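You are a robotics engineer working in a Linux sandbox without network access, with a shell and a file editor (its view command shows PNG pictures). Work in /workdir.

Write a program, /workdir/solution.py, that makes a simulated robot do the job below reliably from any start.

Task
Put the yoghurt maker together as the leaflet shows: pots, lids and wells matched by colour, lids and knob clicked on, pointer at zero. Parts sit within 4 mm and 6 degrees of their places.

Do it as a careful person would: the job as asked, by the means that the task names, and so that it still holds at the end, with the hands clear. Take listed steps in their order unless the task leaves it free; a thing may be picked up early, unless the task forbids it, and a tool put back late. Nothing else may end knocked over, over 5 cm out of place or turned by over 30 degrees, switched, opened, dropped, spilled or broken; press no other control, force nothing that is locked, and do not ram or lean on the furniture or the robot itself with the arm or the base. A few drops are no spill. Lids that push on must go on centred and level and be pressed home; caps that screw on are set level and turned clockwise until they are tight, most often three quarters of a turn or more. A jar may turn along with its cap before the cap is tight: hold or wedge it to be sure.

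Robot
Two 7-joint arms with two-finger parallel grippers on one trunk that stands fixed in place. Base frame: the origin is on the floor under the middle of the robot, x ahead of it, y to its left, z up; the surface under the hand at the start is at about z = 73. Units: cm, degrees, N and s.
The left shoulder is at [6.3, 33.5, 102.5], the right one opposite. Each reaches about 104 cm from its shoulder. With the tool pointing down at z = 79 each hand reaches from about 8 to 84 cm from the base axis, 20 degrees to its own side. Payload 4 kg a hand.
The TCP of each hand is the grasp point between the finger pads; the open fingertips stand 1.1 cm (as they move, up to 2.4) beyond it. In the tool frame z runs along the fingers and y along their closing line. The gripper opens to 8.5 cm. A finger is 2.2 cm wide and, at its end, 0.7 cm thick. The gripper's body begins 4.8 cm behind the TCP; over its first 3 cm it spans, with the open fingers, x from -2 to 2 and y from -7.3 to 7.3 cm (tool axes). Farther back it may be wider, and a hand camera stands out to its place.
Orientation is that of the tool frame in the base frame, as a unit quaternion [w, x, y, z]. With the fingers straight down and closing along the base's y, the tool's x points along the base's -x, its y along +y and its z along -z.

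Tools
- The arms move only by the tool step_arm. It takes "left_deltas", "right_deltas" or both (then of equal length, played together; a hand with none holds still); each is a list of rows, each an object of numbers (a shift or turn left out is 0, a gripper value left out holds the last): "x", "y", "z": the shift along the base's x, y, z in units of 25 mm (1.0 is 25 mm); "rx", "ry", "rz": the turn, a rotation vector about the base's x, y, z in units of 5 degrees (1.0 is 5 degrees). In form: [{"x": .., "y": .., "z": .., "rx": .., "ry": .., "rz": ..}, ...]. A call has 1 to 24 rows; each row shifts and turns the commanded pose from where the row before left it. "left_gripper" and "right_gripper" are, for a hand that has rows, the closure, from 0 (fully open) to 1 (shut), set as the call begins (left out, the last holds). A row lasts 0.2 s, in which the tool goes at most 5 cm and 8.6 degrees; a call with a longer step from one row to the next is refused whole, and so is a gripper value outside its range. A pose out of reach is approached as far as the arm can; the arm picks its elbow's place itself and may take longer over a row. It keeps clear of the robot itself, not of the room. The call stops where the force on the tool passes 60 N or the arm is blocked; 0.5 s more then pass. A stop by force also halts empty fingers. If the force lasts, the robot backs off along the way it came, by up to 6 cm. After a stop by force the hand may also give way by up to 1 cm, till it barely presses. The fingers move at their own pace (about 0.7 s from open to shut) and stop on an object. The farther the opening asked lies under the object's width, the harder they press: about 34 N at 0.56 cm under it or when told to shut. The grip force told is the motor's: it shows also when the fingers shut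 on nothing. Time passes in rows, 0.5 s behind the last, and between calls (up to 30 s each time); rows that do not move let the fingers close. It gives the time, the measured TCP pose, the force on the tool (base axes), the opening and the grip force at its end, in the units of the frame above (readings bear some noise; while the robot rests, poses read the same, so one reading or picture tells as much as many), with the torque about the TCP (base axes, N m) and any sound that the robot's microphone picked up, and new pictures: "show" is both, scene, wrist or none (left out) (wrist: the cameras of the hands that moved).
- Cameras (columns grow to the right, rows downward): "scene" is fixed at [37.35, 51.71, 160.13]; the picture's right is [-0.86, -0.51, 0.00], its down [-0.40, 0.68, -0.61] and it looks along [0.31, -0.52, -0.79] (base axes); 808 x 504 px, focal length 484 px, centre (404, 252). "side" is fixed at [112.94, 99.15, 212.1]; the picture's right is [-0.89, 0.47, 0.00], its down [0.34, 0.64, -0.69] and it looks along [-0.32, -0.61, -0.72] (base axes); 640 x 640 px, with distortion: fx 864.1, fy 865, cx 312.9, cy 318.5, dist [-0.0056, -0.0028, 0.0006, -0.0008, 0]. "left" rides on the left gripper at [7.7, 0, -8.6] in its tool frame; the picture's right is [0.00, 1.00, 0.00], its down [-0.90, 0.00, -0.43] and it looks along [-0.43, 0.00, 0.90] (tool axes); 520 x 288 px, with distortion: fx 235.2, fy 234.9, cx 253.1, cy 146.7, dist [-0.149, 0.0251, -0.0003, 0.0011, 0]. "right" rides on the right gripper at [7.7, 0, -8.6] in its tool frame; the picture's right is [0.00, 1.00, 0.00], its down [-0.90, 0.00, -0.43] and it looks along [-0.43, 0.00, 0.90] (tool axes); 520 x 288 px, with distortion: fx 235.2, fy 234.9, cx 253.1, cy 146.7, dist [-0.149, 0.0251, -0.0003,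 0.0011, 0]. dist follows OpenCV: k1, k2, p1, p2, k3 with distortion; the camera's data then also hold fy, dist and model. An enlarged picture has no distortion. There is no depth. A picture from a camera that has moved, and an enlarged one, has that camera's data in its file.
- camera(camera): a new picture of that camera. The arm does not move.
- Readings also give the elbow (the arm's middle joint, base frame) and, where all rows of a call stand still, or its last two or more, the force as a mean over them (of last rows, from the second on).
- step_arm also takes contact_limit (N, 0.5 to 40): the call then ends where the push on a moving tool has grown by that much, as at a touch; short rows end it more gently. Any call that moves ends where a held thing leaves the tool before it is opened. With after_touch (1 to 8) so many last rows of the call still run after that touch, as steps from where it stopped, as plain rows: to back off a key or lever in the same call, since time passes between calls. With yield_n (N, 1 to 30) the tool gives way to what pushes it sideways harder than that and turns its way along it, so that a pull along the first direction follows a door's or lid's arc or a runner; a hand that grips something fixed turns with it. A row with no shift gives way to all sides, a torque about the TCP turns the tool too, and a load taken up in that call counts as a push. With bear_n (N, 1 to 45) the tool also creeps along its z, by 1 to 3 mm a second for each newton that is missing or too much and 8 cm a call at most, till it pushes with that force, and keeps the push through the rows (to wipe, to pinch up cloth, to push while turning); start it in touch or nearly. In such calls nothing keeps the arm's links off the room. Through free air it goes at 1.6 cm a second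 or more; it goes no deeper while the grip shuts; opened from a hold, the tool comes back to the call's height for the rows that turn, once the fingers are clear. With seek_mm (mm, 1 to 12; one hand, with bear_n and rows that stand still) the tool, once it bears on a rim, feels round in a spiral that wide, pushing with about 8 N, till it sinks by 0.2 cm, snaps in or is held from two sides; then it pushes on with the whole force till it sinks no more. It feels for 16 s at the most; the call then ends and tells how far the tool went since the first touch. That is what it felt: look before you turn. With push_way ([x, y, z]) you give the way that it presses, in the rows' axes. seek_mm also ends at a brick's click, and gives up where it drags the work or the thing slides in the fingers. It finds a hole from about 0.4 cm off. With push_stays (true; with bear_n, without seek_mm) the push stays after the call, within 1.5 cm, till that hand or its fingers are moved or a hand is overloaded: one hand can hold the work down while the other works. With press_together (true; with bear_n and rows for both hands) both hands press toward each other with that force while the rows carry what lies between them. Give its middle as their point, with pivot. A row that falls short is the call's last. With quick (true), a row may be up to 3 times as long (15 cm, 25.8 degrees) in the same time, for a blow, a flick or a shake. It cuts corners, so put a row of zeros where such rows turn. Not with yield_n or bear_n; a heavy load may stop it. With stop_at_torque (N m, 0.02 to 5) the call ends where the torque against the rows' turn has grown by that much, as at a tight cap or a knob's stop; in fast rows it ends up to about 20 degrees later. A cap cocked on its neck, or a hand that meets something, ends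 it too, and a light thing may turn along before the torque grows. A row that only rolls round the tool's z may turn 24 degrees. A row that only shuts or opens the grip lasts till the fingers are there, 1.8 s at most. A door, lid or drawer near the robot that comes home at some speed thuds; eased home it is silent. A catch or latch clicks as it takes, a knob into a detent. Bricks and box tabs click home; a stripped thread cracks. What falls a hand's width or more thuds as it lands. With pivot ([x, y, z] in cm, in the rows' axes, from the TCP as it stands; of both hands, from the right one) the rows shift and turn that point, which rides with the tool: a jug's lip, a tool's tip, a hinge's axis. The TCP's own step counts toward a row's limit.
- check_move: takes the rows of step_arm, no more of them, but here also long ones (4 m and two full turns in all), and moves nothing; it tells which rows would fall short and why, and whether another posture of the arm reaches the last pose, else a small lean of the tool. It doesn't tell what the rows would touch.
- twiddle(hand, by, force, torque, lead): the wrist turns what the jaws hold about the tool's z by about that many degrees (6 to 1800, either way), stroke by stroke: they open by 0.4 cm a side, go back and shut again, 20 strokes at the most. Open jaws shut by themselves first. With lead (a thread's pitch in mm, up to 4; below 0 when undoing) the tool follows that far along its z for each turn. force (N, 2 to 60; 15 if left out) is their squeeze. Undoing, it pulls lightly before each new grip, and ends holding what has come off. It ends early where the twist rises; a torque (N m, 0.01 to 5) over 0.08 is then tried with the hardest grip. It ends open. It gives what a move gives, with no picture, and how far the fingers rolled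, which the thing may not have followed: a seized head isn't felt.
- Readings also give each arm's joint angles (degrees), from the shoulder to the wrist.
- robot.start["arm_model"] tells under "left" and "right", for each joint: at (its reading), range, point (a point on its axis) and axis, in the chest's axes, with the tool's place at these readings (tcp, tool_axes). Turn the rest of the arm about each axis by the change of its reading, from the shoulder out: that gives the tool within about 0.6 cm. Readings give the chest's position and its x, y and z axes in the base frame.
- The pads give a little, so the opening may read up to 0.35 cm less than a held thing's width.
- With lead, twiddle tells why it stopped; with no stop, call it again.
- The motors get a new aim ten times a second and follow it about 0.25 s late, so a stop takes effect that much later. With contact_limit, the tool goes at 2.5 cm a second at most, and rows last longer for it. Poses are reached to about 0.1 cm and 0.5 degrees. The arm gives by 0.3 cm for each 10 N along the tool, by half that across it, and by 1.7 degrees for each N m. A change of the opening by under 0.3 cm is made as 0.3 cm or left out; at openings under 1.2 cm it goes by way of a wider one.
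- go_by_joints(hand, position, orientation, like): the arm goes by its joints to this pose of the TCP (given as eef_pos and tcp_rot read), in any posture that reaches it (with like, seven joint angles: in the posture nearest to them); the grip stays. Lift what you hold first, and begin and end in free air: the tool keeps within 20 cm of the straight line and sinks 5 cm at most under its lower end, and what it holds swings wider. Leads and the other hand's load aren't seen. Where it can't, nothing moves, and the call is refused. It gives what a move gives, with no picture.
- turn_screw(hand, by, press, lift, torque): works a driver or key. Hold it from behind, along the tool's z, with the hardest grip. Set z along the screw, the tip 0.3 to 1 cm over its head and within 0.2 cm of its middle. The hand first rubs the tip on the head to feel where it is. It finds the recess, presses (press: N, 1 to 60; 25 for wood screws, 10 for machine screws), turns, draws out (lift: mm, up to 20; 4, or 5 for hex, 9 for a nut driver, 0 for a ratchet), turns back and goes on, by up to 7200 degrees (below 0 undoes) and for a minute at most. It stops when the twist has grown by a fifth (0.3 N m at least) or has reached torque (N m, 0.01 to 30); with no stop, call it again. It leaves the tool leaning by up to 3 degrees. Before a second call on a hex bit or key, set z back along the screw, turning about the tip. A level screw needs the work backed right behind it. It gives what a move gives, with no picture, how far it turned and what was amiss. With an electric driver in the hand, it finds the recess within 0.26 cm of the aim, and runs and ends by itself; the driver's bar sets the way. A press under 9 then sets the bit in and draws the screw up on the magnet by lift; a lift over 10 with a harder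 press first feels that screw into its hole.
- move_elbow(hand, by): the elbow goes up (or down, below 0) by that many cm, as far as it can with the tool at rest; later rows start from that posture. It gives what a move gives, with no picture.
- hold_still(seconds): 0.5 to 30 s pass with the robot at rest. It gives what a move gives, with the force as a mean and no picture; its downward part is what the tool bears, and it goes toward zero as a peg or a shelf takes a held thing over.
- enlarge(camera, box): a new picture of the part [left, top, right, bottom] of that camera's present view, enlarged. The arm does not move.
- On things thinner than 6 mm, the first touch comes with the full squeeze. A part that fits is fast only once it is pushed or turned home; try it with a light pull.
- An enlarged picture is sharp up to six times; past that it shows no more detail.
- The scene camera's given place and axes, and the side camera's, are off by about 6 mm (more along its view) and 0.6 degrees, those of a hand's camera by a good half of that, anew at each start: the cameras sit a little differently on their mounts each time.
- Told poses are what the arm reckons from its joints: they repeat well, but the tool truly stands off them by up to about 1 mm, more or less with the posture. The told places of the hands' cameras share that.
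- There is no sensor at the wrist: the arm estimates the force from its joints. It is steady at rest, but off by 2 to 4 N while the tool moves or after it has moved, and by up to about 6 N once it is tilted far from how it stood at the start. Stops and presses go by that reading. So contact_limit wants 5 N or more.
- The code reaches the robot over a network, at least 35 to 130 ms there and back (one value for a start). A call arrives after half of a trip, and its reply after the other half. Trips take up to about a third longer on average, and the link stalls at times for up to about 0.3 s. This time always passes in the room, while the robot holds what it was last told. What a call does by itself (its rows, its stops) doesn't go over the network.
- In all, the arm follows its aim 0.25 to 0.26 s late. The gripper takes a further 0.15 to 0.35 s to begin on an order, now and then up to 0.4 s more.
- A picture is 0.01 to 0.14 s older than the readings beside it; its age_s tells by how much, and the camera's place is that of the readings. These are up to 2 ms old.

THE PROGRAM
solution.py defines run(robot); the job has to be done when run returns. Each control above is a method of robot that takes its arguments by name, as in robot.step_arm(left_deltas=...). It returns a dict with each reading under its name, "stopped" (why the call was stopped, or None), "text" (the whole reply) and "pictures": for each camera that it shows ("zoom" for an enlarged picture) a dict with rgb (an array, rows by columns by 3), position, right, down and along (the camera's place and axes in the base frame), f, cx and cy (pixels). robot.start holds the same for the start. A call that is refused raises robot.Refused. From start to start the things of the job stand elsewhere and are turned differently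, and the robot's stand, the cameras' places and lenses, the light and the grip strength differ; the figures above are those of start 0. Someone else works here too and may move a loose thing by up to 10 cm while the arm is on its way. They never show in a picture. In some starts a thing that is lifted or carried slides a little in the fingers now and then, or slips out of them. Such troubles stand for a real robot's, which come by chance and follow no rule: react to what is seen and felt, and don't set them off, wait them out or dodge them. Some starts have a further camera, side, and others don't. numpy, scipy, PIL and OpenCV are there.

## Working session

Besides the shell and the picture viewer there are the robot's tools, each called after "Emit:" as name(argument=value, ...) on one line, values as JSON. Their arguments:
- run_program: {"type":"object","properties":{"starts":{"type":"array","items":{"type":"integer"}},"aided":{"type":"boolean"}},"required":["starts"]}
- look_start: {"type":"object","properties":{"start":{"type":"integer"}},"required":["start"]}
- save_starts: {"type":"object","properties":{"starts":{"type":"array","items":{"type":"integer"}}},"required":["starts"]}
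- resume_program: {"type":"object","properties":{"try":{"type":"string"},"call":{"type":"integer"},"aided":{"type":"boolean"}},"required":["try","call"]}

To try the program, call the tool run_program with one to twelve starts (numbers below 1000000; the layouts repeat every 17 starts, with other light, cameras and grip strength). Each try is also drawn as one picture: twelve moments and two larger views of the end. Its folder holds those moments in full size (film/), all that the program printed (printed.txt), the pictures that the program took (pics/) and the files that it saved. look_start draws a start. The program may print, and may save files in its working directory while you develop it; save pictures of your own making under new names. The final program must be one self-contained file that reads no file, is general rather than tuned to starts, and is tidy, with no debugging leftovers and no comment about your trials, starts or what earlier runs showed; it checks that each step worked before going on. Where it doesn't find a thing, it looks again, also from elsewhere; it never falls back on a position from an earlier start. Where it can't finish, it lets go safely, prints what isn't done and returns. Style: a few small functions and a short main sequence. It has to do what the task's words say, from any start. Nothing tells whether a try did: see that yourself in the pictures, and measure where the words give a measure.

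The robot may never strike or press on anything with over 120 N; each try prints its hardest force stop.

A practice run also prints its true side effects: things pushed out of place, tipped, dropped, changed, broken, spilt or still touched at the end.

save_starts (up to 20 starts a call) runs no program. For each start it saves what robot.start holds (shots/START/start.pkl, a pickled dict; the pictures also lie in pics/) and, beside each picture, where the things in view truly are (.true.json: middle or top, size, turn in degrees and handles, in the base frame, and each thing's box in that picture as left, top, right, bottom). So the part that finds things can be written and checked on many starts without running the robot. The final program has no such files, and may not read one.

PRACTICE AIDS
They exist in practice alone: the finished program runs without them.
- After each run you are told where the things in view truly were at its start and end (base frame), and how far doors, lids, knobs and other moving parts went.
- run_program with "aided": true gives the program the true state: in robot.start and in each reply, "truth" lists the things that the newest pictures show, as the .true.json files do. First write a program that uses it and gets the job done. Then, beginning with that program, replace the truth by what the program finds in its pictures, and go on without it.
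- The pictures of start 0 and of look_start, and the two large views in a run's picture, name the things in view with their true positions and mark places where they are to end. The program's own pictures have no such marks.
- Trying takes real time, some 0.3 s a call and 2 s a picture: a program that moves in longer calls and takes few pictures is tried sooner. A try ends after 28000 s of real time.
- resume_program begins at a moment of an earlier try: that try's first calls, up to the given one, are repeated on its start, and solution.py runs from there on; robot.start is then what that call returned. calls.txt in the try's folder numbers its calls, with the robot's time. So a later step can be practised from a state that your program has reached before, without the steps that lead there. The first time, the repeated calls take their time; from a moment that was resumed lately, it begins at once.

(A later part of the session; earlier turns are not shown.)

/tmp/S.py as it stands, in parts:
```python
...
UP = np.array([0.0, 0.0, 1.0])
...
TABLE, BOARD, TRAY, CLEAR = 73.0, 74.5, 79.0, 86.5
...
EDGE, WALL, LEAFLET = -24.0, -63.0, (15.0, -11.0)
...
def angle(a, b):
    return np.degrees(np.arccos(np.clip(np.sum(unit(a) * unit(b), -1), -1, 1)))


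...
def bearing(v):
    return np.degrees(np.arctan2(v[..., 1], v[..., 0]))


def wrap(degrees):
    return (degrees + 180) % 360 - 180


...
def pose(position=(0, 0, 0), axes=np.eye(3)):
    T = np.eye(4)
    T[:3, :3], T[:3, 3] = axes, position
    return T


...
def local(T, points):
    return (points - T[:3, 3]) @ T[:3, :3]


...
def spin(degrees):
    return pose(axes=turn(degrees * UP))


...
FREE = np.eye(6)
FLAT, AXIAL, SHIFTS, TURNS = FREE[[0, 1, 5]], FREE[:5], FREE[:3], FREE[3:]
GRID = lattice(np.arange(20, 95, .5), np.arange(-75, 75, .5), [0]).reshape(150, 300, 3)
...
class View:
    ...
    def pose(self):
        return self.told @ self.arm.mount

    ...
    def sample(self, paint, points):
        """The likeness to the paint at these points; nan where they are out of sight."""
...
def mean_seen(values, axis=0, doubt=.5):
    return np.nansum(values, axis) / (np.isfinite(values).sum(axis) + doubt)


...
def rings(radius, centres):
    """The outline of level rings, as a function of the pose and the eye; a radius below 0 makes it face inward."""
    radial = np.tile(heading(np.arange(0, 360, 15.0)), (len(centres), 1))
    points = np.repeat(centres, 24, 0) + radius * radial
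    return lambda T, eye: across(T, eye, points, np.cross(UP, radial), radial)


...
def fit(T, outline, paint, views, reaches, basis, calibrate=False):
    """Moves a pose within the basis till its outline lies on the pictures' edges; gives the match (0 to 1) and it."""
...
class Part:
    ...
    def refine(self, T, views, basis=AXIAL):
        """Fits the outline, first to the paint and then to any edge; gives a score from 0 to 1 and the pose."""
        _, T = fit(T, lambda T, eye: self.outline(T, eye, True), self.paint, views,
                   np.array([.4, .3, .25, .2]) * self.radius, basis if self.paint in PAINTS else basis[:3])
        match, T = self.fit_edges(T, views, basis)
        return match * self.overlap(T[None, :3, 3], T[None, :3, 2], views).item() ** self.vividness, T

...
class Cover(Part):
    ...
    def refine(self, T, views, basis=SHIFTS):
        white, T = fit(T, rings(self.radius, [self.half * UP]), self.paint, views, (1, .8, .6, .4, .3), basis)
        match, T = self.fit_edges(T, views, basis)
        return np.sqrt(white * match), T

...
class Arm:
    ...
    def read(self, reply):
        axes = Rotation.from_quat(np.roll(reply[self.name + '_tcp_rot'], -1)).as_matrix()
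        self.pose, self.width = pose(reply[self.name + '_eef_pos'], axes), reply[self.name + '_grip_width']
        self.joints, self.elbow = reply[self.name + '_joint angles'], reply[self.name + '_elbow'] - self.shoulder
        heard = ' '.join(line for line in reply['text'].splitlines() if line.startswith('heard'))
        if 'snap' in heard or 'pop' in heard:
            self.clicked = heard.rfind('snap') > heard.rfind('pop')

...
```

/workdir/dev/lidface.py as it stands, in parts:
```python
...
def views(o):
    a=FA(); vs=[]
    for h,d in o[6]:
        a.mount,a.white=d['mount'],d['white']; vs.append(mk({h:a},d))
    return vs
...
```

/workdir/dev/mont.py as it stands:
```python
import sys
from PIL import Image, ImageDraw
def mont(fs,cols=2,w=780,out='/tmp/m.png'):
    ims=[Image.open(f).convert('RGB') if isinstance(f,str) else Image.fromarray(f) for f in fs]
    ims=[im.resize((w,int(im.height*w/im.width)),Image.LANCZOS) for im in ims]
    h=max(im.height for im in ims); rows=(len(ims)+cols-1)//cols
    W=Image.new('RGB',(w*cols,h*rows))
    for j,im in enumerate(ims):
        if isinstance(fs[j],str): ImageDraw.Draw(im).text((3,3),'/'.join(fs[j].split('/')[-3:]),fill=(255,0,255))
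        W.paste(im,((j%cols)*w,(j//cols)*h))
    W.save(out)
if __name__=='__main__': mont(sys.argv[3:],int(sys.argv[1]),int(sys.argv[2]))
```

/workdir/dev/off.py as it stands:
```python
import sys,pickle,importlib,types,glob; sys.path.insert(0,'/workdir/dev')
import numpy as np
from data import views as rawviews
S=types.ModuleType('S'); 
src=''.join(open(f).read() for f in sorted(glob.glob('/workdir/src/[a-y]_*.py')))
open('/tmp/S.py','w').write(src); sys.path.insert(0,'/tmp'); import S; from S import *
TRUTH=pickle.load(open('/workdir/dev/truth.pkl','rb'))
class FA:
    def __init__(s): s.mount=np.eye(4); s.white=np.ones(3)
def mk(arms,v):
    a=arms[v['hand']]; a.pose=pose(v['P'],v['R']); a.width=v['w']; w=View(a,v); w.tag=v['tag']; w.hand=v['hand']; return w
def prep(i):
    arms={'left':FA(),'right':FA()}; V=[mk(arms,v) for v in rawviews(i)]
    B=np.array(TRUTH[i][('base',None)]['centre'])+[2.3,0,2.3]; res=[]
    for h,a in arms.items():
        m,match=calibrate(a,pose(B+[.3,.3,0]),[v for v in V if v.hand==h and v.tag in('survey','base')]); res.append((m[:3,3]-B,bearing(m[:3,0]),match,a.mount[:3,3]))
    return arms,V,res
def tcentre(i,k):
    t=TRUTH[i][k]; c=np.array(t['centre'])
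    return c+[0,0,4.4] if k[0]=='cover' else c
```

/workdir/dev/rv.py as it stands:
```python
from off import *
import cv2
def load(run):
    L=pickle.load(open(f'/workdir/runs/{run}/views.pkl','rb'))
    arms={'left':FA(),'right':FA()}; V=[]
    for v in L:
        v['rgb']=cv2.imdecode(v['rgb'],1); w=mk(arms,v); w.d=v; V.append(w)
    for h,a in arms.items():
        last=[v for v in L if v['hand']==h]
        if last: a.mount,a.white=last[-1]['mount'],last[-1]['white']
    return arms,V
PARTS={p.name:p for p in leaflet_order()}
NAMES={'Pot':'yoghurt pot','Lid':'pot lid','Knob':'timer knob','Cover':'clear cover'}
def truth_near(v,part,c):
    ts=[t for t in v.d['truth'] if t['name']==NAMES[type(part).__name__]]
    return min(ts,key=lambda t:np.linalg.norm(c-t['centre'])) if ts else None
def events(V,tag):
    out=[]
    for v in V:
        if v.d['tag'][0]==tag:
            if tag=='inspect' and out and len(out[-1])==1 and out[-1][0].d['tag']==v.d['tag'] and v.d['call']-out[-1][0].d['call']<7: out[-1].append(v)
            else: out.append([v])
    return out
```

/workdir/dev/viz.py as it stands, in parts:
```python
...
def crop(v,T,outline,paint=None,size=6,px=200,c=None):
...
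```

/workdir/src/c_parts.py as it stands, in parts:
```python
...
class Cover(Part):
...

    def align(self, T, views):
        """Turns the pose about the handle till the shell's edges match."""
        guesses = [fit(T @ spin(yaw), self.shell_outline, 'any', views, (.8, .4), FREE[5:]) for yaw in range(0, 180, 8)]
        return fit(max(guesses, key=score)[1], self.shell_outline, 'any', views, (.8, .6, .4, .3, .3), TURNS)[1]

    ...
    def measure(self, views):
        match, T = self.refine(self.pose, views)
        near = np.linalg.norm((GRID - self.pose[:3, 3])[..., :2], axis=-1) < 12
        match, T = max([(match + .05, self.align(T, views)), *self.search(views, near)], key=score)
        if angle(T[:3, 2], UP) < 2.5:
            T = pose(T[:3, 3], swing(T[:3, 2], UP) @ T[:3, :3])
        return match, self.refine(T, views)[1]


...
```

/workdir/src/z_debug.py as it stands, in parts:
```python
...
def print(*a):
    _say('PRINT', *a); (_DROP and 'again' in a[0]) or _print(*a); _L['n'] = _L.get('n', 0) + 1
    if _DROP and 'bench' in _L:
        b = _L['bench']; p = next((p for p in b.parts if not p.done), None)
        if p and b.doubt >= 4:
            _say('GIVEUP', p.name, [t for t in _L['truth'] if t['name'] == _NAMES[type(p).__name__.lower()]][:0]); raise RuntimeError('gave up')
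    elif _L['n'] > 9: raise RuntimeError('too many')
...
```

```bash
cd /workdir; cut -c1-230 runs/027*/log.txt | head -70
```

```text
[ 44   359] learn_maker  maker [53.55, 5.51, 79.0] yaw -0.02 mounts [[-0.09, 0.31, -0.36], [0.13, -0.42, 0.08]] best 0.00 cpu 3.1
[ 44   359] survey  green pot ([57.7, -2.5, 81.1], 7); yellow pot ([57.6, 5.2, 80.4], 3); red pot ([57.8, 13.5, 80.4], 5); green lid ([49.9, -9.4, 76.5], 44); yellow lid ([41.5, -14.5, 75.1], 1); red lid ([44.8, 27.1, 75.2], 1); p
[ 48   393] inspect green pot at [57.4, -2.5, 80.5] err [0.01, 0.02, -0.02] tilt 0.0/0 seat [-0.03, 0.0, -0.02] best 0.51 cpu 0.6
[ 52   398] inspect yellow pot at [57.5, 5.5, 80.5] err [0.07, 0.0, 0.0] tilt 0.0/0 seat [0.02, -0.01, 0.0] best 0.71 cpu 0.6
[ 56   402] inspect red pot at [57.4, 13.5, 80.5] err [-0.01, 0.01, -0.03] tilt 0.0/0 seat [-0.06, -0.0, -0.03] best 0.54 cpu 0.8
[ 60   407] inspect green lid at [49.8, -9.3, 76.6] err [0.12, 0.08, -0.11] tilt 137.4/142 seat  best 0.49 cpu 0.6
[ 60   407] plan green lid left ASIDE lean [0.0, -7.0] yaw -90 cpu 0.7
[ 66   420] pick green lid at [49.8, -9.3, 76.6] err [0.12, 0.08, -0.11] tilt 137.4/142 w 5.68 shift [0.04, 0.08] best 0.38 cpu 0.1
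[ 69   428]       left {'contact_limit': 8} [44.45, 53.1, 86.09] w 5.68 F [-1.0, 1.0, 0.0] [] the force on the tool changed by as much
[ 69   428] set_aside green lid RAISED Setback('the spot is not free') best 0.00
[ 69   428] PRINT green lid: the spot is not free; looking again
[ 71   433]       left {'contact_limit': 8} [44.42, 53.04, 84.01] w 5.68 F [-0.0, 1.0, 1.0] [] the force on the tool changed by as much
[ 71   433] set_aside green lid RAISED Setback('the spot is not free') best 0.00
[ 74   441]       left {'contact_limit': 8} [40.54, 56.99, 81.43] w 5.68 F [-1.0, -1.0, 2.0] [] the force on the tool changed by as much
[ 74   441] set_aside green lid RAISED Setback('the spot is not free') best 0.00
[ 79   458]       left {'contact_limit': 8} [42.75, 56.09, 76.85] w 5.68 F [-2.0, -0.0, 1.0] [] the force on the tool changed by as much
[ 81   460] set_aside green lid [-13.81, 57.06, -7.7] clicked False best 0.00 cpu 0.2
[108   488] survey  green lid ([43.6, 54.6, 75.8], 90); yellow lid ([41.5, -14.5, 75.1], 0); red lid ([44.8, 27.1, 75.2], 2); purple pot ([61.8, -37.4, 77.9], 3); orange pot ([51.5, -23.1, 77.9], 1); blue pot ([51.5, -14.4, 78.0],
[113   517] inspect green lid RAISED Setback('it is not where it was') best 0.26
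[113   517] PRINT green lid: it is not where it was; looking again
[140   544] survey  green lid None; yellow lid ([41.5, -14.5, 75.1], 0); red lid ([44.8, 27.1, 75.2], 1); purple pot ([61.7, -37.0, 77.8], 8); orange pot ([51.5, -23.0, 78.1], 4); blue pot ([51.5, -14.4, 78.0], 3); purple lid ([42
[140   544] inspect green lid RAISED Setback('it is not in sight') best 0.00
[140   544] PRINT green lid: it is not in sight; looking again
[167   588] survey  green lid None; yellow lid ([41.5, -14.5, 75.1], 0); red lid ([44.8, 27.2, 75.1], 2); purple pot ([61.8, -37.6, 77.7], 4); orange pot ([51.5, -23.0, 78.0], 2); blue pot ([51.5, -14.4, 78.0], 3); purple lid ([42
[167   588] inspect green lid RAISED Setback('it is not in sight') best 0.00
[167   588] PRINT green lid: it is not in sight; looking again
[194   636] survey  green lid None; yellow lid ([41.5, -14.5, 75.1], 0); red lid ([44.8, 27.1, 75.2], 2); purple pot ([61.9, -37.5, 77.7], 3); orange pot ([51.4, -23.1, 77.9], 3); blue pot ([51.5, -14.4, 78.0], 4); purple lid ([42
[194   636] inspect green lid RAISED Setback('it is not in sight') best 0.00
[194   636] PRINT green lid: it is not in sight; looking again
[221   679] survey  green lid None; yellow lid ([41.5, -14.5, 75.1], 1); red lid ([44.8, 27.1, 75.2], 1); purple pot ([61.7, -37.3, 77.6], 3); orange pot ([51.5, -23.0, 78.1], 3); blue pot ([51.5, -14.4, 78.0], 4); purple lid ([42
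[221   679] inspect green lid RAISED Setback('it is not in sight') best 0.00
[221   679] PRINT green lid: it is not in sight; looking again
[249   722] survey  green lid None; yellow lid ([41.5, -14.5, 75.1], 0); red lid ([44.8, 27.1, 75.2], 2); purple pot ([61.8, -37.9, 77.2], 2); orange pot ([51.6, -23.0, 78.0], 3); blue pot ([51.5, -14.4, 78.0], 3); purple lid ([42
[249   722] inspect green lid RAISED Setback('it is not in sight') best 0.00
[249   722] PRINT green lid: it is not in sight; looking again
[277   766] survey  green lid None; yellow lid ([41.5, -14.5, 75.1], 0); red lid ([44.8, 27.1, 75.2], 1); purple pot ([61.7, -37.0, 77.8], 7); orange pot ([51.5, -23.0, 78.1], 3); blue pot ([51.5, -14.4, 78.0], 4); purple lid ([42
[277   766] inspect green lid RAISED Setback('it is not in sight') best 0.00
[277   766] PRINT green lid: it is not in sight; looking again
[304   804] survey  green lid None; yellow lid ([41.5, -14.5, 75.1], 1); red lid ([44.9, 27.1, 75.2], 2); purple pot ([61.7, -37.7, 77.3], 2); orange pot ([51.5, -23.0, 77.9], 2); blue pot ([51.5, -14.4, 78.0], 3); purple lid ([42
[304   804] inspect green lid RAISED Setback('it is not in sight') best 0.00
[304   804] PRINT green lid: it is not in sight; looking again
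[331   848] survey  green lid None; yellow lid ([41.5, -14.5, 75.1], 0); red lid ([44.8, 27.1, 75.2], 2); purple pot ([61.8, -37.7, 77.4], 1); orange pot ([51.6, -23.0, 78.0], 3); blue pot ([51.5, -14.4, 78.0], 3); purple lid ([42
[331   848] inspect green lid RAISED Setback('it is not in sight') best 0.00
[331   848] PRINT green lid: it is not in sight; looking again
[331   848] Traceback (most recent call last):
  File "solution.py", line 1083, in run
    advance(bench, part)
    ~~~~~~~^^^^^^^^^^^^^
  File "solution.py", line 1199, in advance
    _adv(bench, part)
    ~~~~^^^^^^^^^^^^^
  File "solution.py", line 1063, in advance
    inspect(bench, part)
    ~~~~~~~^^^^^^^^^^^^^
  File "solution.py", line 1178, in g
    try: r = f(*a)
             ~^^^^
  File "solution.py", line 905, in inspect
    raise Setback('it is not in sight')
<run_path>.Setback: it is not in sight

During handling of the above exception, another exception occurred:

Traceback (most recent call last):
  File "solution.py", line 1205, in run
    try: _run(_Robot(robot))
         ~~~~^^^^^^^^^^^^^^^
  File "solution.py", line 1085, in run
    print(f'{part.name}: {reason}; looking again')
    ~~~~~^^^^^^^^^^^^^^^^^^^^^^^^^^^^^^^^^^^^^^^^^
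```

```bash
cd /workdir && grep -o "cover [N(][^;]*" runs/027*/log.txt | head -12; grep -c "cover None" runs/02[25]*/log.txt | grep -v ":0"; cd dev; cat > /tmp/a.py <<'E'
import sys; sys.path.insert(0,'/workdir/dev')
from rv import *; from mont import mont
arms,V=load('027_start50'); ev=events(V,'inspect')
ims=[v.picture['rgb'] for v in ev[-1]]+[v.picture['rgb'] for v in V if v.d['tag'][0]=='learn_maker' and v.hand=='left'][:4]
mont(ims,3,520)
E
OMP_NUM_THREADS=1 python /tmp/a.py
```

```text
cover ([62.1, 24.9, 90.1], 1) maker [53.55, 5.51, 79.0] best 0.72 cpu 38.8
cover ([50.5, 46.2, 83.9], 0) maker [53.55, 5.51, 79.0] best 0.70 cpu 22.6
cover ([50.5, 46.2, 83.9], 0) maker [53.55, 5.51, 79.0] best 0.71 cpu 18.6
cover ([50.5, 46.2, 83.9], 0) maker [53.55, 5.51, 79.0] best 0.71 cpu 21.4
cover ([50.7, 46.0, 85.5], 2) maker [53.55, 5.51, 79.0] best 0.86 cpu 17.1
cover ([50.7, 46.0, 85.5], 2) maker [53.55, 5.51, 79.0] best 0.68 cpu 17.7
cover ([50.7, 46.0, 85.5], 2) maker [53.55, 5.51, 79.0] best 0.69 cpu 16.6
cover ([50.7, 46.0, 85.5], 2) maker [53.55, 5.51, 79.0] best 0.69 cpu 13.1
cover ([50.7, 46.0, 85.5], 2) maker [53.55, 5.51, 79.0] best 0.65 cpu 18.2
cover ([50.5, 46.1, 84.0], 1) maker [53.55, 5.51, 79.0] best 0.69 cpu 14.5
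```

View /tmp/m.png

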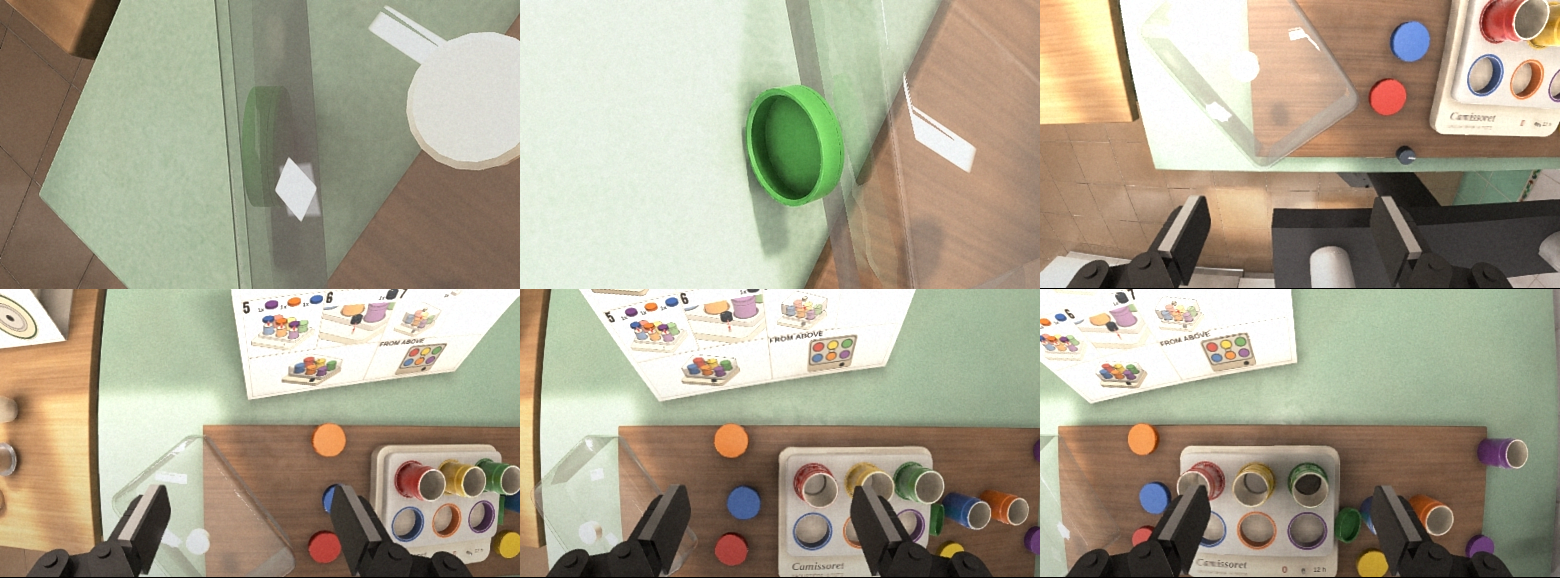

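```bash
cd /workdir/dev && cat > covset.py <<'E'
# first-survey pictures of each run, with the true cover place
from rv import *
import glob,os
out=[]
for d in sorted(glob.glob('/workdir/runs/02[1245]_*')+glob.glob('/workdir/runs/027_*')):
    run=os.path.basename(d); L=pickle.load(open(d+'/views.pkl','rb')); i=int(run.split('start')[1])%17
    first=[v for v in L if v['tag'][0]=='learn_maker' and v['target'] is None]
    if not first: continue
    later=[v for v in L if v['tag'][0]=='inspect']
    cal={h:[(v['mount'],v['white']) for v in L if v['hand']==h][-1] for h in('left','right')}
    out.append((run,i,[{k:x for k,x in v.items() if k not in('truth','poses')} for v in first[-12:]],cal,later[0]['maker'],later[0]['poses']['cover']))
    T=later[0]['poses']['cover']; t=tcentre(i,('cover',None))
    print(run,None if T is None else (T[:3,3]-t).round(1),end='; ')
pickle.dump(out,open('/tmp/cov.pkl','wb'))
E
OMP_NUM_THREADS=1 python covset.py
```

```text
Traceback (most recent call last):
  File "/workdir/dev/covset.py", line 11, in <module>
    out.append((run,i,[{k:x for k,x in v.items() if k not in('truth','poses')} for v in first[-12:]],cal,later[0]['maker'],later[0]['poses']['cover']))
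                                                                                                         ~~~~~^^^
IndexError: list index out of range
```

```bash
cd /workdir/dev && sed -i 's/02\[1245\]/02[245]/' covset.py && OMP_NUM_THREADS=1 python covset.py
```

```text
022_start34 [ 0.1  0.  -0.2]; 022_start37 [-0.   0.2 -0.2]; 022_start38 [ 0.1  0.1 -0. ]; 022_start41 [ 0.1  0.2 -0.2]; 022_start42 [-0.   0.  -0.1]; 022_start44 [ 0.1  0.2 -0.2]; 022_start46 [0.  0.6 0. ]; 022_start47 [-0.2  0.1 -0.1]; 022_start48 [ 0.3  0.3 -0.2]; 024_start35 [-0.   0.2 -0.2]; 024_start36 [ 0.  -0.1 -0.1]; 024_start39 [ 0.1  0.3 -0.1]; 024_start40 [-0.  -0.1 -0.1]; 024_start43 [0.1 0.  0. ]; 024_start45 [ 0.   0.1 -0.1]; 024_start49 [-0.   0.  -0.1]; 024_start50 None; 025_start51 [ 0.1  0.1 -0.1]; 025_start52 [-0.   0.  -0.2]; 025_start53 [ 0.  -0.1 -0.1]; 025_start54 [-0.1 -0.1 -0.1]; 025_start55 [-0.1  0.1 -0. ]; 025_start56 [-0.  -0.  -0.1]; 025_start57 [ 0.   0.1 -0.1]; 025_start58 [-0.   0.  -0.1]; 025_start59 [ 0.  -0.  -0.2]; 025_start60 [-0.1  0.1  0. ]; 025_start61 [-0.   0.2 -0.2]; 025_start62 [ 0.1 -0.  -0.2]; 027_start50 [ 12.  -22.3   6. ]; 
```

```bash
cd /workdir/dev && cat > covtest.py <<'E'
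from rv import *
from mont import mont
D=pickle.load(open('/tmp/cov.pkl','rb'))
def views(o):
    arms={'left':FA(),'right':FA()}; V=[]
    for h in arms: arms[h].mount,arms[h].white=o[3][h]
    for d in o[2]: d=dict(d,rgb=cv2.imdecode(d['rgb'],1)); V.append(mk(arms,d))
    return V
if __name__=='__main__':
  ims=[]
  for o in D:
    if 'start50' not in o[0]: continue
    V=views(o); t=tcentre(o[1],('cover',None)); c=PARTS['cover']
    print(o[0],'refine at truth',c.refine(pose(t),V)[0])
    radius=np.hypot(*np.mgrid[-5:6,-5:6])/2; disc,ring=np.uint8(radius<1.1),np.uint8(np.abs(radius-2.4)<.3)
    near=np.linalg.norm((GRID-t)[...,:2],axis=-1)<2
    for z in np.arange(83,87,.7):
        lights=[v.sample('white',GRID+z*UP) for v in V]
        cs=np.array([cv2.erode(np.nan_to_num(l,nan=9),disc)-cv2.dilate(np.nan_to_num(l),ring)+0*l for l in lights])
        m=mean_seen(np.clip(cs,0,.7),doubt=1.5); k=np.unravel_index((m*near).argmax(),m.shape)
        print(round(z,1),m[k].round(2),m.max().round(2),GRID.reshape(-1,3)[m.argmax()],cs[:,k[0],k[1]].round(2))
    from viz import crop
    ims+=[crop(v,pose(t),rings(1.6,[.8*UP]),size=7,px=250) for v in V[6:]]
  mont(ims,6,250)
E
OMP_NUM_THREADS=1 python covtest.py
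```

```text
024_start50 refine at truth 0.49994723879362357
83.0 0.05 0.15 [65.  35.5  0. ] [  nan   nan   nan   nan   nan   nan -0.09 -0.57  0.29   nan   nan -0.14]
83.7 0.03 0.28 [20. 36.  0.] [  nan   nan   nan   nan   nan   nan -0.03  0.11   nan   nan   nan -1.21]
84.4 0.08 0.28 [20.  36.5  0. ] [  nan   nan   nan   nan   nan   nan -0.03  0.35   nan   nan   nan -0.69]
85.1 0.02 0.28 [20.5 36.5  0. ] [  nan   nan   nan   nan   nan   nan -1.29 -1.36  0.1    nan   nan -0.33]
85.8 0.03 0.13 [21. 37.  0.] [  nan   nan   nan   nan   nan   nan -1.49 -1.7   0.14   nan   nan -0.29]
86.5 0.05 0.18 [63.5 31.   0. ] [  nan   nan   nan   nan   nan   nan -0.24  0.2    nan   nan   nan -0.35]
027_start50 refine at truth 0.3676107431567676
83.0 0.03 0.09 [65.  35.5  0. ] [  nan   nan   nan   nan   nan   nan -0.04  0.15   nan   nan   nan -1.35]
83.7 0.01 0.28 [20. 36.  0.] [  nan   nan   nan   nan   nan   nan -0.06  0.08 -0.42   nan   nan -1.25]
84.4 0.05 0.28 [20.  36.5  0. ] [  nan   nan   nan   nan   nan   nan -0.04  0.24   nan   nan   nan -0.44]
85.1 0.02 0.28 [20.5 36.5  0. ] [  nan   nan   nan   nan   nan   nan -0.08  0.1  -0.14   nan   nan -0.04]
85.8 0.01 0.15 [64.  32.5  0. ] [  nan   nan   nan   nan   nan   nan -0.26  0.05 -0.38   nan   nan -0.22]
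86.5 0.04 0.17 [63.5 31.5  0. ] [  nan   nan   nan   nan   nan   nan -0.17  0.18   nan   nan   nan -0.17]
```

View /tmp/m.png

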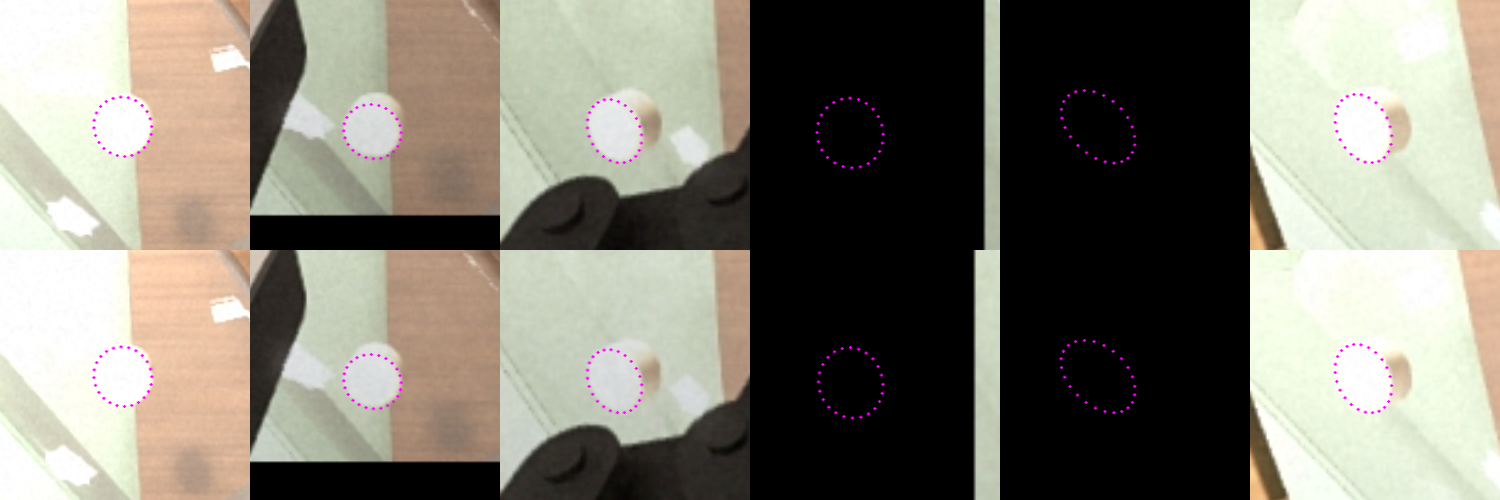

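```bash
cd /workdir/dev && cat > covtest2.py <<'E'
from covtest import *
from multiprocessing import Pool
def go(o):
    V=views(o); t=tcentre(o[1],('cover',None)); c=PARTS['cover']
    x,y,_=np.moveaxis(local(o[4],GRID),-1,0); region=(x>EDGE-2)&(np.abs(y)<-WALL)&((x<LEAFLET[0]+3)|(y<0)|(y>30))
    radius=np.hypot(*np.mgrid[-5:6,-5:6])/2; disc,ring=np.uint8(radius<1.1),np.uint8(np.abs(radius-2.4)<.3)
    Z=np.arange(83,91,.7); A={k:[] for k in 'abc'}
    for z in Z:
        lights=[v.sample('white',GRID+z*UP) for v in V]
        lo=[cv2.erode(np.nan_to_num(l,nan=9),disc)+0*l for l in lights]
        hi=[cv2.dilate(np.nan_to_num(l),ring) for l in lights]
        av=[cv2.filter2D(l,-1,ring/ring.sum()) for l in lights]
        lo,hi,av=map(np.array,(lo,hi,av))
        A['a'].append(mean_seen(np.clip(lo-hi,0,.7),doubt=1.5)*region)
        A['b'].append(mean_seen(np.clip(lo-(av+hi)/2,-.2,.5),doubt=1.5)*region)
        A['c'].append(mean_seen(np.clip(lo-av,-.3,.5),doubt=1.5)*region)
    s=o[0]
    for k,M in A.items():
        M=np.array(M); pk=np.argwhere((M==ndimage.maximum_filter(M,(3,7,7)))&(M>.03)); pk=pk[np.argsort(-M[tuple(pk.T)])][:25]
        R=[c.refine(pose(GRID[i,j]+(Z[l]-.8)*UP),V) for l,i,j in pk]
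        ok=[np.linalg.norm(T[:3,3]-t)<1.5 for _,T in R]
        s+=f"  {k}: rank {ok.index(True) if any(ok) else -1:2d} true {max([m for (m,_),g in zip(R,ok) if g],default=0):.2f} false {max([m for (m,_),g in zip(R,ok) if not g],default=0):.2f}"
    print(s,flush=True)
Pool(2).map(go,D,1)
E
time OMP_NUM_THREADS=1 python covtest2.py
```

```text
022_start37  a: rank  0 true 0.81 false 0.39  b: rank  0 true 0.81 false 0.53  c: rank -1 true 0.00 false 0.26
022_start34  a: rank  0 true 0.77 false 0.45  b: rank  0 true 0.77 false 0.32  c: rank  0 true 0.77 false 0.32
022_start41  a: rank  0 true 0.79 false 0.24  b: rank  0 true 0.79 false 0.40  c: rank 16 true 0.79 false 0.33
022_start38  a: rank  2 true 0.50 false 0.54  b: rank 12 true 0.50 false 0.40  c: rank 24 true 0.50 false 0.30
022_start42  a: rank  0 true 0.81 false 0.32  b: rank  0 true 0.81 false 0.37  c: rank -1 true 0.00 false 0.37
022_start44  a: rank  0 true 0.61 false 0.46  b: rank  0 true 0.61 false 0.34  c: rank -1 true 0.00 false 0.31
022_start47  a: rank  0 true 0.83 false 0.31  b: rank  0 true 0.83 false 0.50  c: rank 22 true 0.83 false 0.29
022_start46  a: rank  0 true 0.71 false 0.49  b: rank  0 true 0.71 false 0.32  c: rank 22 true 0.71 false 0.34
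022_start48  a: rank  0 true 0.79 false 0.50  b: rank  0 true 0.79 false 0.33  c: rank -1 true 0.00 false 0.50
024_start35  a: rank  0 true 0.74 false 0.45  b: rank  0 true 0.73 false 0.31  c: rank -1 true 0.00 false 0.30
024_start36  a: rank  0 true 0.81 false 0.24  b: rank  0 true 0.81 false 0.32  c: rank 15 true 0.81 false 0.37
024_start39  a: rank  0 true 0.77 false 0.37  b: rank  1 true 0.77 false 0.30  c: rank 17 true 0.77 false 0.33
024_start40  a: rank  0 true 0.79 false 0.32  b: rank  0 true 0.79 false 0.47  c: rank 16 true 0.79 false 0.28
024_start43  a: rank  0 true 0.60 false 0.27  b: rank  0 true 0.60 false 0.38  c: rank  8 true 0.60 false 0.34
024_start45  a: rank  0 true 0.45 false 0.23  b: rank  1 true 0.45 false 0.36  c: rank -1 true 0.00 false 0.33
024_start49  a: rank  0 true 0.77 false 0.32  b: rank  1 true 0.77 false 0.56  c: rank -1 true 0.00 false 0.32
024_start50  a: rank 11 true 0.50 false 0.40  b: rank  2 true 0.50 false 0.53  c: rank -1 true 0.00 false 0.28
025_start51  a: rank  0 true 0.70 false 0.24  b: rank  0 true 0.69 false 0.32  c: rank 11 true 0.69 false 0.30
025_start52  a: rank  0 true 0.92 false 0.49  b: rank  0 true 0.91 false 0.37  c: rank 19 true 0.91 false 0.35
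025_start53  a: rank  0 true 0.64 false 0.29  b: rank  0 true 0.64 false 0.34  c: rank 16 true 0.63 false 0.35
025_start54  a: rank  0 true 0.85 false 0.29  b: rank  3 true 0.85 false 0.53  c: rank -1 true 0.00 false 0.34
025_start55  a: rank  7 true 0.74 false 0.22  b: rank  1 true 0.74 false 0.32  c: rank -1 true 0.00 false 0.34
025_start57  a: rank  0 true 0.79 false 0.24  b: rank  0 true 0.79 false 0.32  c: rank 19 true 0.79 false 0.26
025_start56  a: rank  0 true 0.84 false 0.48  b: rank  0 true 0.84 false 0.30  c: rank  7 true 0.84 false 0.34
025_start58  a: rank  0 true 0.73 false 0.15  b: rank  0 true 0.72 false 0.35  c: rank 20 true 0.72 false 0.31
025_start59  a: rank  0 true 0.85 false 0.27  b: rank  0 true 0.85 false 0.35  c: rank 14 true 0.85 false 0.35
025_start60  a: rank  0 true 0.67 false 0.38  b: rank  0 true 0.67 false 0.32  c: rank 16 true 0.67 false 0.28
025_start61  a: rank  2 true 0.71 false 0.30  b: rank  0 true 0.71 false 0.31  c: rank -1 true 0.00 false 0.32
025_start62  a: rank  0 true 0.56 false 0.40  b: rank  0 true 0.56 false 0.34  c: rank 16 true 0.56 false 0.34
027_start50  a: rank 11 true 0.37 false 0.26  b: rank -1 true 0.00 false 0.51  c: rank -1 true 0.00 false 0.28
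real	1m42.430s
user	3m21.299s
sys	0m0.975s
```

```bash
cd /workdir/dev && cat > covtest3.py <<'E'
from covtest import *
from multiprocessing import Pool
def go(o):
    V=views(o); t=tcentre(o[1],('cover',None)); c=PARTS['cover']
    x,y,_=np.moveaxis(local(o[4],GRID),-1,0); region=(x>EDGE-2)&(np.abs(y)<-WALL)&((x<LEAFLET[0]+3)|(y<0)|(y>30))
    radius=np.hypot(*np.mgrid[-5:6,-5:6])/2; disc,ring=np.uint8(radius<1.1),np.uint8(np.abs(radius-2.4)<.3)
    Z=np.arange(83,91,.7); M=[]
    for z in Z:
        lights=[v.sample('white',GRID+z*UP) for v in V]
        M.append(mean_seen(np.clip([cv2.erode(np.nan_to_num(l,nan=9),disc)+0*l-cv2.dilate(np.nan_to_num(l),ring) for l in lights],0,.7),doubt=1.5)*region)
    M=np.array(M); pk=np.argwhere((M==ndimage.maximum_filter(M,(3,7,7)))&(M>.02)); pk=pk[np.argsort(-M[tuple(pk.T)])][:25]
    R=sorted([c.refine(pose(GRID[i,j]+(Z[l]-.8)*UP),V) for l,i,j in pk],key=score,reverse=True)[:4]
    s=o[0]
    for m,T in R:
        sh=max(fit(T@spin(yaw),c.shell_outline,'any',V,(.8,.4),FREE[5:])[0] for yaw in range(0,180,8))
        n=sum(np.isfinite(v.sample('white',T[None,:3,3])).item() for v in V)
        s+=f" | {'T' if np.linalg.norm(T[:3,3]-t)<1.5 else 'f'} {m:.2f} {sh:.2f} n{n} {local(o[4],T[:3,3]).round().astype(int).tolist()}"
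    print(s,flush=True)
Pool(2).map(go,D,1)
E
time OMP_NUM_THREADS=1 python covtest3.py | cut -c1-150
```

```text
022_start37 | T 0.81 0.44 n4 [1, 43, 5] | T 0.81 0.44 n4 [1, 43, 5] | T 0.81 0.44 n4 [1, 43, 5] | T 0.54 0.44 n4 [1, 43, 5]
022_start34 | T 0.77 0.34 n6 [-7, 36, 5] | T 0.77 0.34 n6 [-7, 36, 5] | T 0.77 0.34 n6 [-7, 36, 5] | T 0.77 0.34 n6 [-7, 36, 5]
022_start38 | f 0.54 0.18 n4 [2, -15, 13] | T 0.50 0.35 n2 [-3, 42, 5] | f 0.40 0.16 n5 [2, -20, 2] | f 0.40 0.16 n5 [2, -20, 2]
022_start41 | T 0.79 0.47 n4 [-6, 38, 5] | T 0.79 0.47 n4 [-6, 38, 5] | T 0.79 0.47 n4 [-6, 38, 5] | T 0.79 0.47 n4 [-6, 38, 5]
022_start42 | T 0.81 0.42 n4 [-7, 41, 5] | T 0.81 0.42 n4 [-7, 41, 5] | T 0.81 0.42 n4 [-7, 41, 5] | T 0.81 0.42 n4 [-7, 41, 5]
022_start44 | T 0.61 0.31 n2 [-1, 43, 5] | T 0.48 0.31 n2 [-1, 43, 5] | T 0.47 0.31 n2 [-1, 43, 5] | f 0.46 0.16 n4 [-3, -29, 11]
022_start47 | T 0.83 0.28 n4 [1, 33, 5] | T 0.83 0.28 n4 [1, 33, 5] | T 0.83 0.29 n4 [1, 33, 5] | T 0.83 0.29 n4 [1, 33, 5]
022_start46 | T 0.71 0.19 n4 [-3, 44, 5] | T 0.71 0.19 n4 [-3, 44, 5] | T 0.71 0.19 n4 [-3, 44, 5] | T 0.71 0.19 n4 [-3, 44, 5]
022_start48 | T 0.79 0.43 n2 [-1, 42, 5] | T 0.79 0.43 n2 [-1, 42, 5] | T 0.79 0.43 n2 [-1, 42, 5] | T 0.79 0.43 n2 [-1, 42, 5]
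024_start35 | T 0.74 0.47 n3 [-7, 39, 5] | T 0.73 0.47 n3 [-7, 39, 5] | T 0.73 0.47 n3 [-7, 39, 5] | T 0.73 0.47 n3 [-7, 39, 5]
024_start36 | T 0.81 0.28 n5 [-8, 36, 5] | T 0.81 0.28 n5 [-8, 36, 5] | T 0.81 0.28 n5 [-8, 36, 5] | T 0.81 0.28 n5 [-8, 36, 5]
024_start39 | T 0.77 0.24 n3 [-7, 37, 5] | T 0.77 0.24 n3 [-7, 37, 5] | T 0.77 0.24 n3 [-7, 37, 5] | T 0.77 0.24 n3 [-7, 37, 5]
024_start40 | T 0.79 0.23 n4 [-2, 36, 5] | T 0.79 0.23 n4 [-2, 36, 5] | T 0.79 0.23 n4 [-2, 36, 5] | T 0.79 0.23 n4 [-2, 36, 5]
024_start43 | T 0.60 0.30 n4 [-11, 38, 5] | T 0.60 0.30 n4 [-11, 38, 5] | T 0.60 0.30 n4 [-11, 38, 5] | T 0.59 0.30 n4 [-11, 38, 5]
024_start45 | T 0.45 0.45 n5 [-9, 38, 5] | T 0.39 0.26 n6 [-9, 38, 6] | T 0.39 0.26 n6 [-9, 38, 6] | T 0.39 0.26 n6 [-9, 38, 6]
024_start49 | T 0.77 0.23 n3 [-4, 41, 5] | T 0.77 0.23 n3 [-4, 41, 5] | T 0.71 0.23 n3 [-4, 41, 5] | T 0.48 0.23 n3 [-4, 41, 5]
024_start50 | T 0.50 0.33 n3 [-3, 42, 5] | T 0.50 0.33 n3 [-3, 42, 5] | T 0.50 0.33 n3 [-3, 42, 5] | f 0.40 0.14 n8 [-1, -28, 2]
025_start51 | T 0.70 0.35 n6 [-7, 36, 5] | T 0.69 0.35 n6 [-7, 36, 5] | T 0.69 0.35 n6 [-7, 36, 5] | T 0.68 0.35 n6 [-7, 36, 5]
025_start52 | T 0.92 0.30 n3 [-7, 39, 5] | T 0.91 0.30 n3 [-7, 39, 5] | T 0.91 0.30 n3 [-7, 39, 5] | T 0.91 0.30 n3 [-7, 39, 5]
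025_start53 | T 0.64 0.36 n5 [-8, 36, 5] | T 0.64 0.36 n5 [-8, 36, 5] | T 0.64 0.36 n5 [-8, 36, 5] | T 0.64 0.36 n5 [-8, 36, 5]
025_start54 | T 0.85 0.29 n4 [1, 43, 5] | T 0.85 0.29 n4 [1, 43, 5] | f 0.29 0.14 n2 [-7, 51, 3] | f 0.29 0.14 n2 [-7, 51, 3]
025_start55 | T 0.74 0.24 n2 [-3, 42, 5] | T 0.74 0.24 n2 [-3, 42, 5] | T 0.74 0.24 n2 [-3, 42, 5] | T 0.74 0.24 n2 [-3, 42, 5]
025_start56 | T 0.84 0.26 n3 [-6, 37, 5] | T 0.84 0.26 n3 [-6, 37, 5] | T 0.84 0.26 n3 [-6, 37, 5] | T 0.83 0.26 n3 [-6, 37, 5]
025_start57 | T 0.79 0.38 n5 [-2, 36, 5] | T 0.79 0.38 n5 [-2, 36, 5] | T 0.79 0.38 n5 [-2, 36, 5] | T 0.79 0.38 n5 [-2, 36, 5]
025_start58 | T 0.72 0.29 n3 [-6, 38, 5] | T 0.72 0.29 n3 [-6, 38, 5] | T 0.72 0.29 n3 [-6, 38, 5] | T 0.72 0.29 n3 [-6, 38, 5]
025_start59 | T 0.85 0.28 n3 [-7, 41, 5] | T 0.85 0.28 n3 [-7, 41, 5] | T 0.85 0.28 n3 [-7, 41, 5] | T 0.85 0.28 n3 [-7, 41, 5]
025_start60 | T 0.67 0.31 n4 [-11, 38, 5] | T 0.67 0.31 n4 [-11, 38, 5] | T 0.67 0.31 n4 [-11, 38, 5] | T 0.53 0.31 n4 [-11, 38, 5]
025_start61 | T 0.71 0.31 n2 [-1, 43, 5] | T 0.71 0.32 n2 [-1, 43, 5] | T 0.71 0.31 n2 [-1, 43, 5] | T 0.71 0.32 n2 [-1, 43, 5]
025_start62 | T 0.56 0.35 n5 [-9, 38, 5] | T 0.56 0.35 n5 [-9, 38, 5] | T 0.56 0.35 n5 [-9, 38, 5] | T 0.48 0.36 n5 [-9, 38, 5]
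027_start50 | T 0.37 0.32 n3 [-3, 42, 5] | T 0.37 0.32 n3 [-3, 42, 5] | T 0.37 0.32 n3 [-3, 42, 5] | f 0.26 0.17 n7 [1, -23, 10]
real	1m10.840s
user	2m16.608s
sys	0m1.014s
```

```bash
cd /workdir && python - <<'E'
c='src/c_parts.py'; s=open(c).read()
a=s.index("    def align(self, T, views):"); b=s.index("        if angle(T[:3, 2], UP) < 2.5:")
s=s[:a]+'''    def align(self, match, T, views):
        """Turns the pose about the handle till the shell's edges match; the score drops where they don't."""
        guesses = [fit(T @ spin(yaw), self.shell_outline, 'any', views, (.8, .4), FREE[5:]) for yaw in range(0, 180, 8)]
        edges, T = max(guesses, key=score)
        return match * min(3.5 * edges, 1), fit(T, self.shell_outline, 'any', views, (.8, .6, .4, .3, .3), TURNS)[1]

    def search(self, views, region):
        """Looks for white discs that the pictures show in the same place."""
        radius, levels = np.hypot(*np.mgrid[-5:6, -5:6]) / 2, np.arange(TABLE + self.foot + .4, 91, .7)
        disc, ring, contrast = np.uint8(radius < 1.1), np.uint8(np.abs(radius - 2.4) < .3), []
        for z in levels:
            lights = [view.sample(self.paint, GRID + z * UP) for view in views]
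            contrasts = [cv2.erode(np.nan_to_num(light, nan=9), disc) - cv2.dilate(np.nan_to_num(light), ring)
                         + 0 * light for light in lights]
            contrast.append(mean_seen(np.clip(contrasts, 0, .7), doubt=1.5) * region)
        contrast, centres = np.array(contrast), np.array([GRID + (z - self.half) * UP for z in levels])
        peaks = (contrast == ndimage.maximum_filter(contrast, (3, 7, 7))) & (contrast > .02)
        found = [self.refine(pose(centre), views) for centre in centres[peaks][np.argsort(-contrast[peaks])[:25]]]
        distinct = {tuple(T[:3, 3] // 4): (match, T) for match, T in sorted(found, key=score)}
        return [self.align(match, T, views) for match, T in sorted(distinct.values(), key=score)[-3:]]

    def measure(self, views):
        match, T = self.align(*self.refine(self.pose, views), views)
        near = np.linalg.norm((GRID - self.pose[:3, 3])[..., :2], axis=-1) < 12
        match, T = max([(match + .05, T), *self.search(views, near)], key=score)
'''+s[b:]
open(c,'w').write(s)
E
cd dev && cat > covtest4.py <<'E'
from covtest import *
from multiprocessing import Pool
import glob,os,time
c=PARTS['cover']
def go(o):
    V=views(o); t=tcentre(o[1],('cover',None)); t0=time.process_time()
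    x,y,_=np.moveaxis(local(o[4],GRID),-1,0); region=(x>EDGE-2)&(np.abs(y)<-WALL)&((x<LEAFLET[0]+3)|(y<0)|(y>30))
    R=sorted(c.search(V,region),key=score,reverse=True)
    s=o[0]+' '+' '.join(f"{'T' if np.linalg.norm(T[:3,3]-t)<1.5 else 'f'}{m:.2f}" for m,T in R)+f' {time.process_time()-t0:.0f}s'
    arms,V=load(o[0])
    for ev in events(V,'inspect'):
        if ev[0].d['tag'][1]!='cover' or len(ev)<2: continue
        c.pose=ev[0].d['poses']['cover']; m,T=c.measure(ev); tr=truth_near(ev[-1],c,T[:3,3])
        s+=f' | {m:.2f} tilt {angle(T[:3,2],UP):.0f}'
        if tr: s+=f"/{tr['tilt']} e{np.linalg.norm(T[:3,3]-4.4*T[:3,2]-tr['centre']):.2f} y{wrap(2*(bearing(T[:3,1])-tr['yaw']))/2:.1f}"
        else: s+=f" d{np.linalg.norm((T-c.pose)[:3,3]):.2f} y{wrap(2*(bearing(T[:3,1])-bearing(c.pose[:3,1])))/2:.1f}"
    print(s,flush=True)
Pool(2).map(go,D,1)
E
time OMP_NUM_THREADS=1 python covtest4.py | cut -c1-220
```

```text
022_start37 T0.81 f0.28 f0.16 4s | 0.84 tilt 0/0 e0.22 y-0.2 | 0.94 tilt 3/0 e0.36 y0.5
022_start34 T0.77 f0.19 f0.17 4s | 0.94 tilt 0/0 e0.20 y0.1 | 0.92 tilt 0/0 e0.27 y0.3
022_start41 T0.79 f0.14 f0.10 4s | 0.81 tilt 0/0 e0.31 y0.3 | 0.80 tilt 0/0 e0.28 y-1.2
022_start38 T0.50 f0.34 f0.23 4s | 0.73 tilt 0/0 e0.19 y-0.4 | 0.81 tilt 0/0 e0.21 y0.4 | 0.98 tilt 0/0 e0.23 y0.2
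022_start44 T0.61 f0.25 f0.19 5s | 0.77 tilt 0/0 e0.20 y0.6 | 0.92 tilt 0/0 e0.16 y0.5
022_start42 T0.81 f0.22 f0.15 5s | 0.83 tilt 0/0 e0.16 y-0.1 | 0.96 tilt 0/0 e0.16 y-0.7
022_start47 T0.82 f0.16 f0.15 4s | 0.90 tilt 0/0 e0.23 y-0.6 | 0.92 tilt 0/0 e0.25 y-2.6
022_start46 T0.47 f0.10 f0.08 4s | 0.69 tilt 4/6 e0.57 y0.6 | 0.89 tilt 3/0 e0.36 y0.2
022_start48 T0.79 T0.56 f0.34 4s | 0.80 tilt 0/0 e0.39 y0.4 | 0.95 tilt 0/0 e0.34 y-0.6
024_start35 T0.74 f0.32 f0.29 4s | 0.79 tilt 0/0 e0.26 y0.3 | 0.40 tilt 3/23 e2.54 y7.1 | 0.51 tilt 3/23 e2.15 y7.4 | 0.81 tilt 0/0 e0.27 y-0.5
024_start36 T0.80 T0.20 f0.10 5s
024_start39 T0.66 f0.10 f0.10 4s
024_start40 T0.62 f0.14 f0.08 4s
024_start43 T0.60 f0.11 4s | 0.81 tilt 0/0 e0.30 y-0.5 | 0.98 tilt 0/0 e0.34 y-3.9
024_start45 T0.45 f0.13 f0.10 4s
024_start49 T0.61 f0.15 f0.11 4s
024_start50 T0.50 f0.19 f0.19 5s
025_start51 T0.70 f0.14 f0.12 4s | 0.86 tilt 0 d0.04 y-0.1 | 0.95 tilt 0 d0.08 y0.3
025_start52 T0.92 f0.30 f0.24 4s | 0.92 tilt 0 d0.10 y-0.1 | 0.99 tilt 4 d0.16 y1.2
025_start53 T0.64 f0.15 f0.13 4s | 0.92 tilt 0 d0.22 y-0.6 | 0.95 tilt 4 d0.30 y0.7
025_start54 T0.85 f0.17 f0.14 4s | 0.83 tilt 0 d0.06 y-0.2 | 0.89 tilt 0 d0.07 y2.3
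025_start55 T0.62 f0.12 f0.07 4s | 0.77 tilt 0 d0.09 y-0.2 | 0.94 tilt 5 d0.06 y-0.5
025_start56 T0.77 f0.22 f0.18 4s | 0.97 tilt 0 d0.14 y-0.2 | 0.98 tilt 0 d0.11 y0.6
025_start57 T0.79 f0.11 3s | 0.82 tilt 0 d0.15 y-0.5 | 0.75 tilt 0 d0.27 y-0.2
025_start58 T0.72 f0.04 f0.04 4s | 0.81 tilt 0 d0.09 y0.3 | 0.89 tilt 4 d0.10 y-1.9
025_start59 T0.84 f0.10 f0.09 4s | 0.84 tilt 0 d0.12 y-0.6 | 0.97 tilt 0 d0.09 y-3.2
025_start60 T0.67 f0.25 f0.22 4s | 0.94 tilt 0 d0.15 y1.0 | 0.90 tilt 0 d0.15 y0.2
025_start61 T0.71 f0.16 f0.14 4s | 0.80 tilt 0 d0.10 y-0.1 | 0.93 tilt 0 d0.09 y0.3
025_start62 T0.56 T0.46 f0.20 4s | 0.75 tilt 0 d0.08 y-0.3 | 0.95 tilt 0 d0.12 y0.7
027_start50 T0.37 f0.16 f0.12 4s
real	1m33.138s
user	3m1.171s
sys	0m1.337s
```

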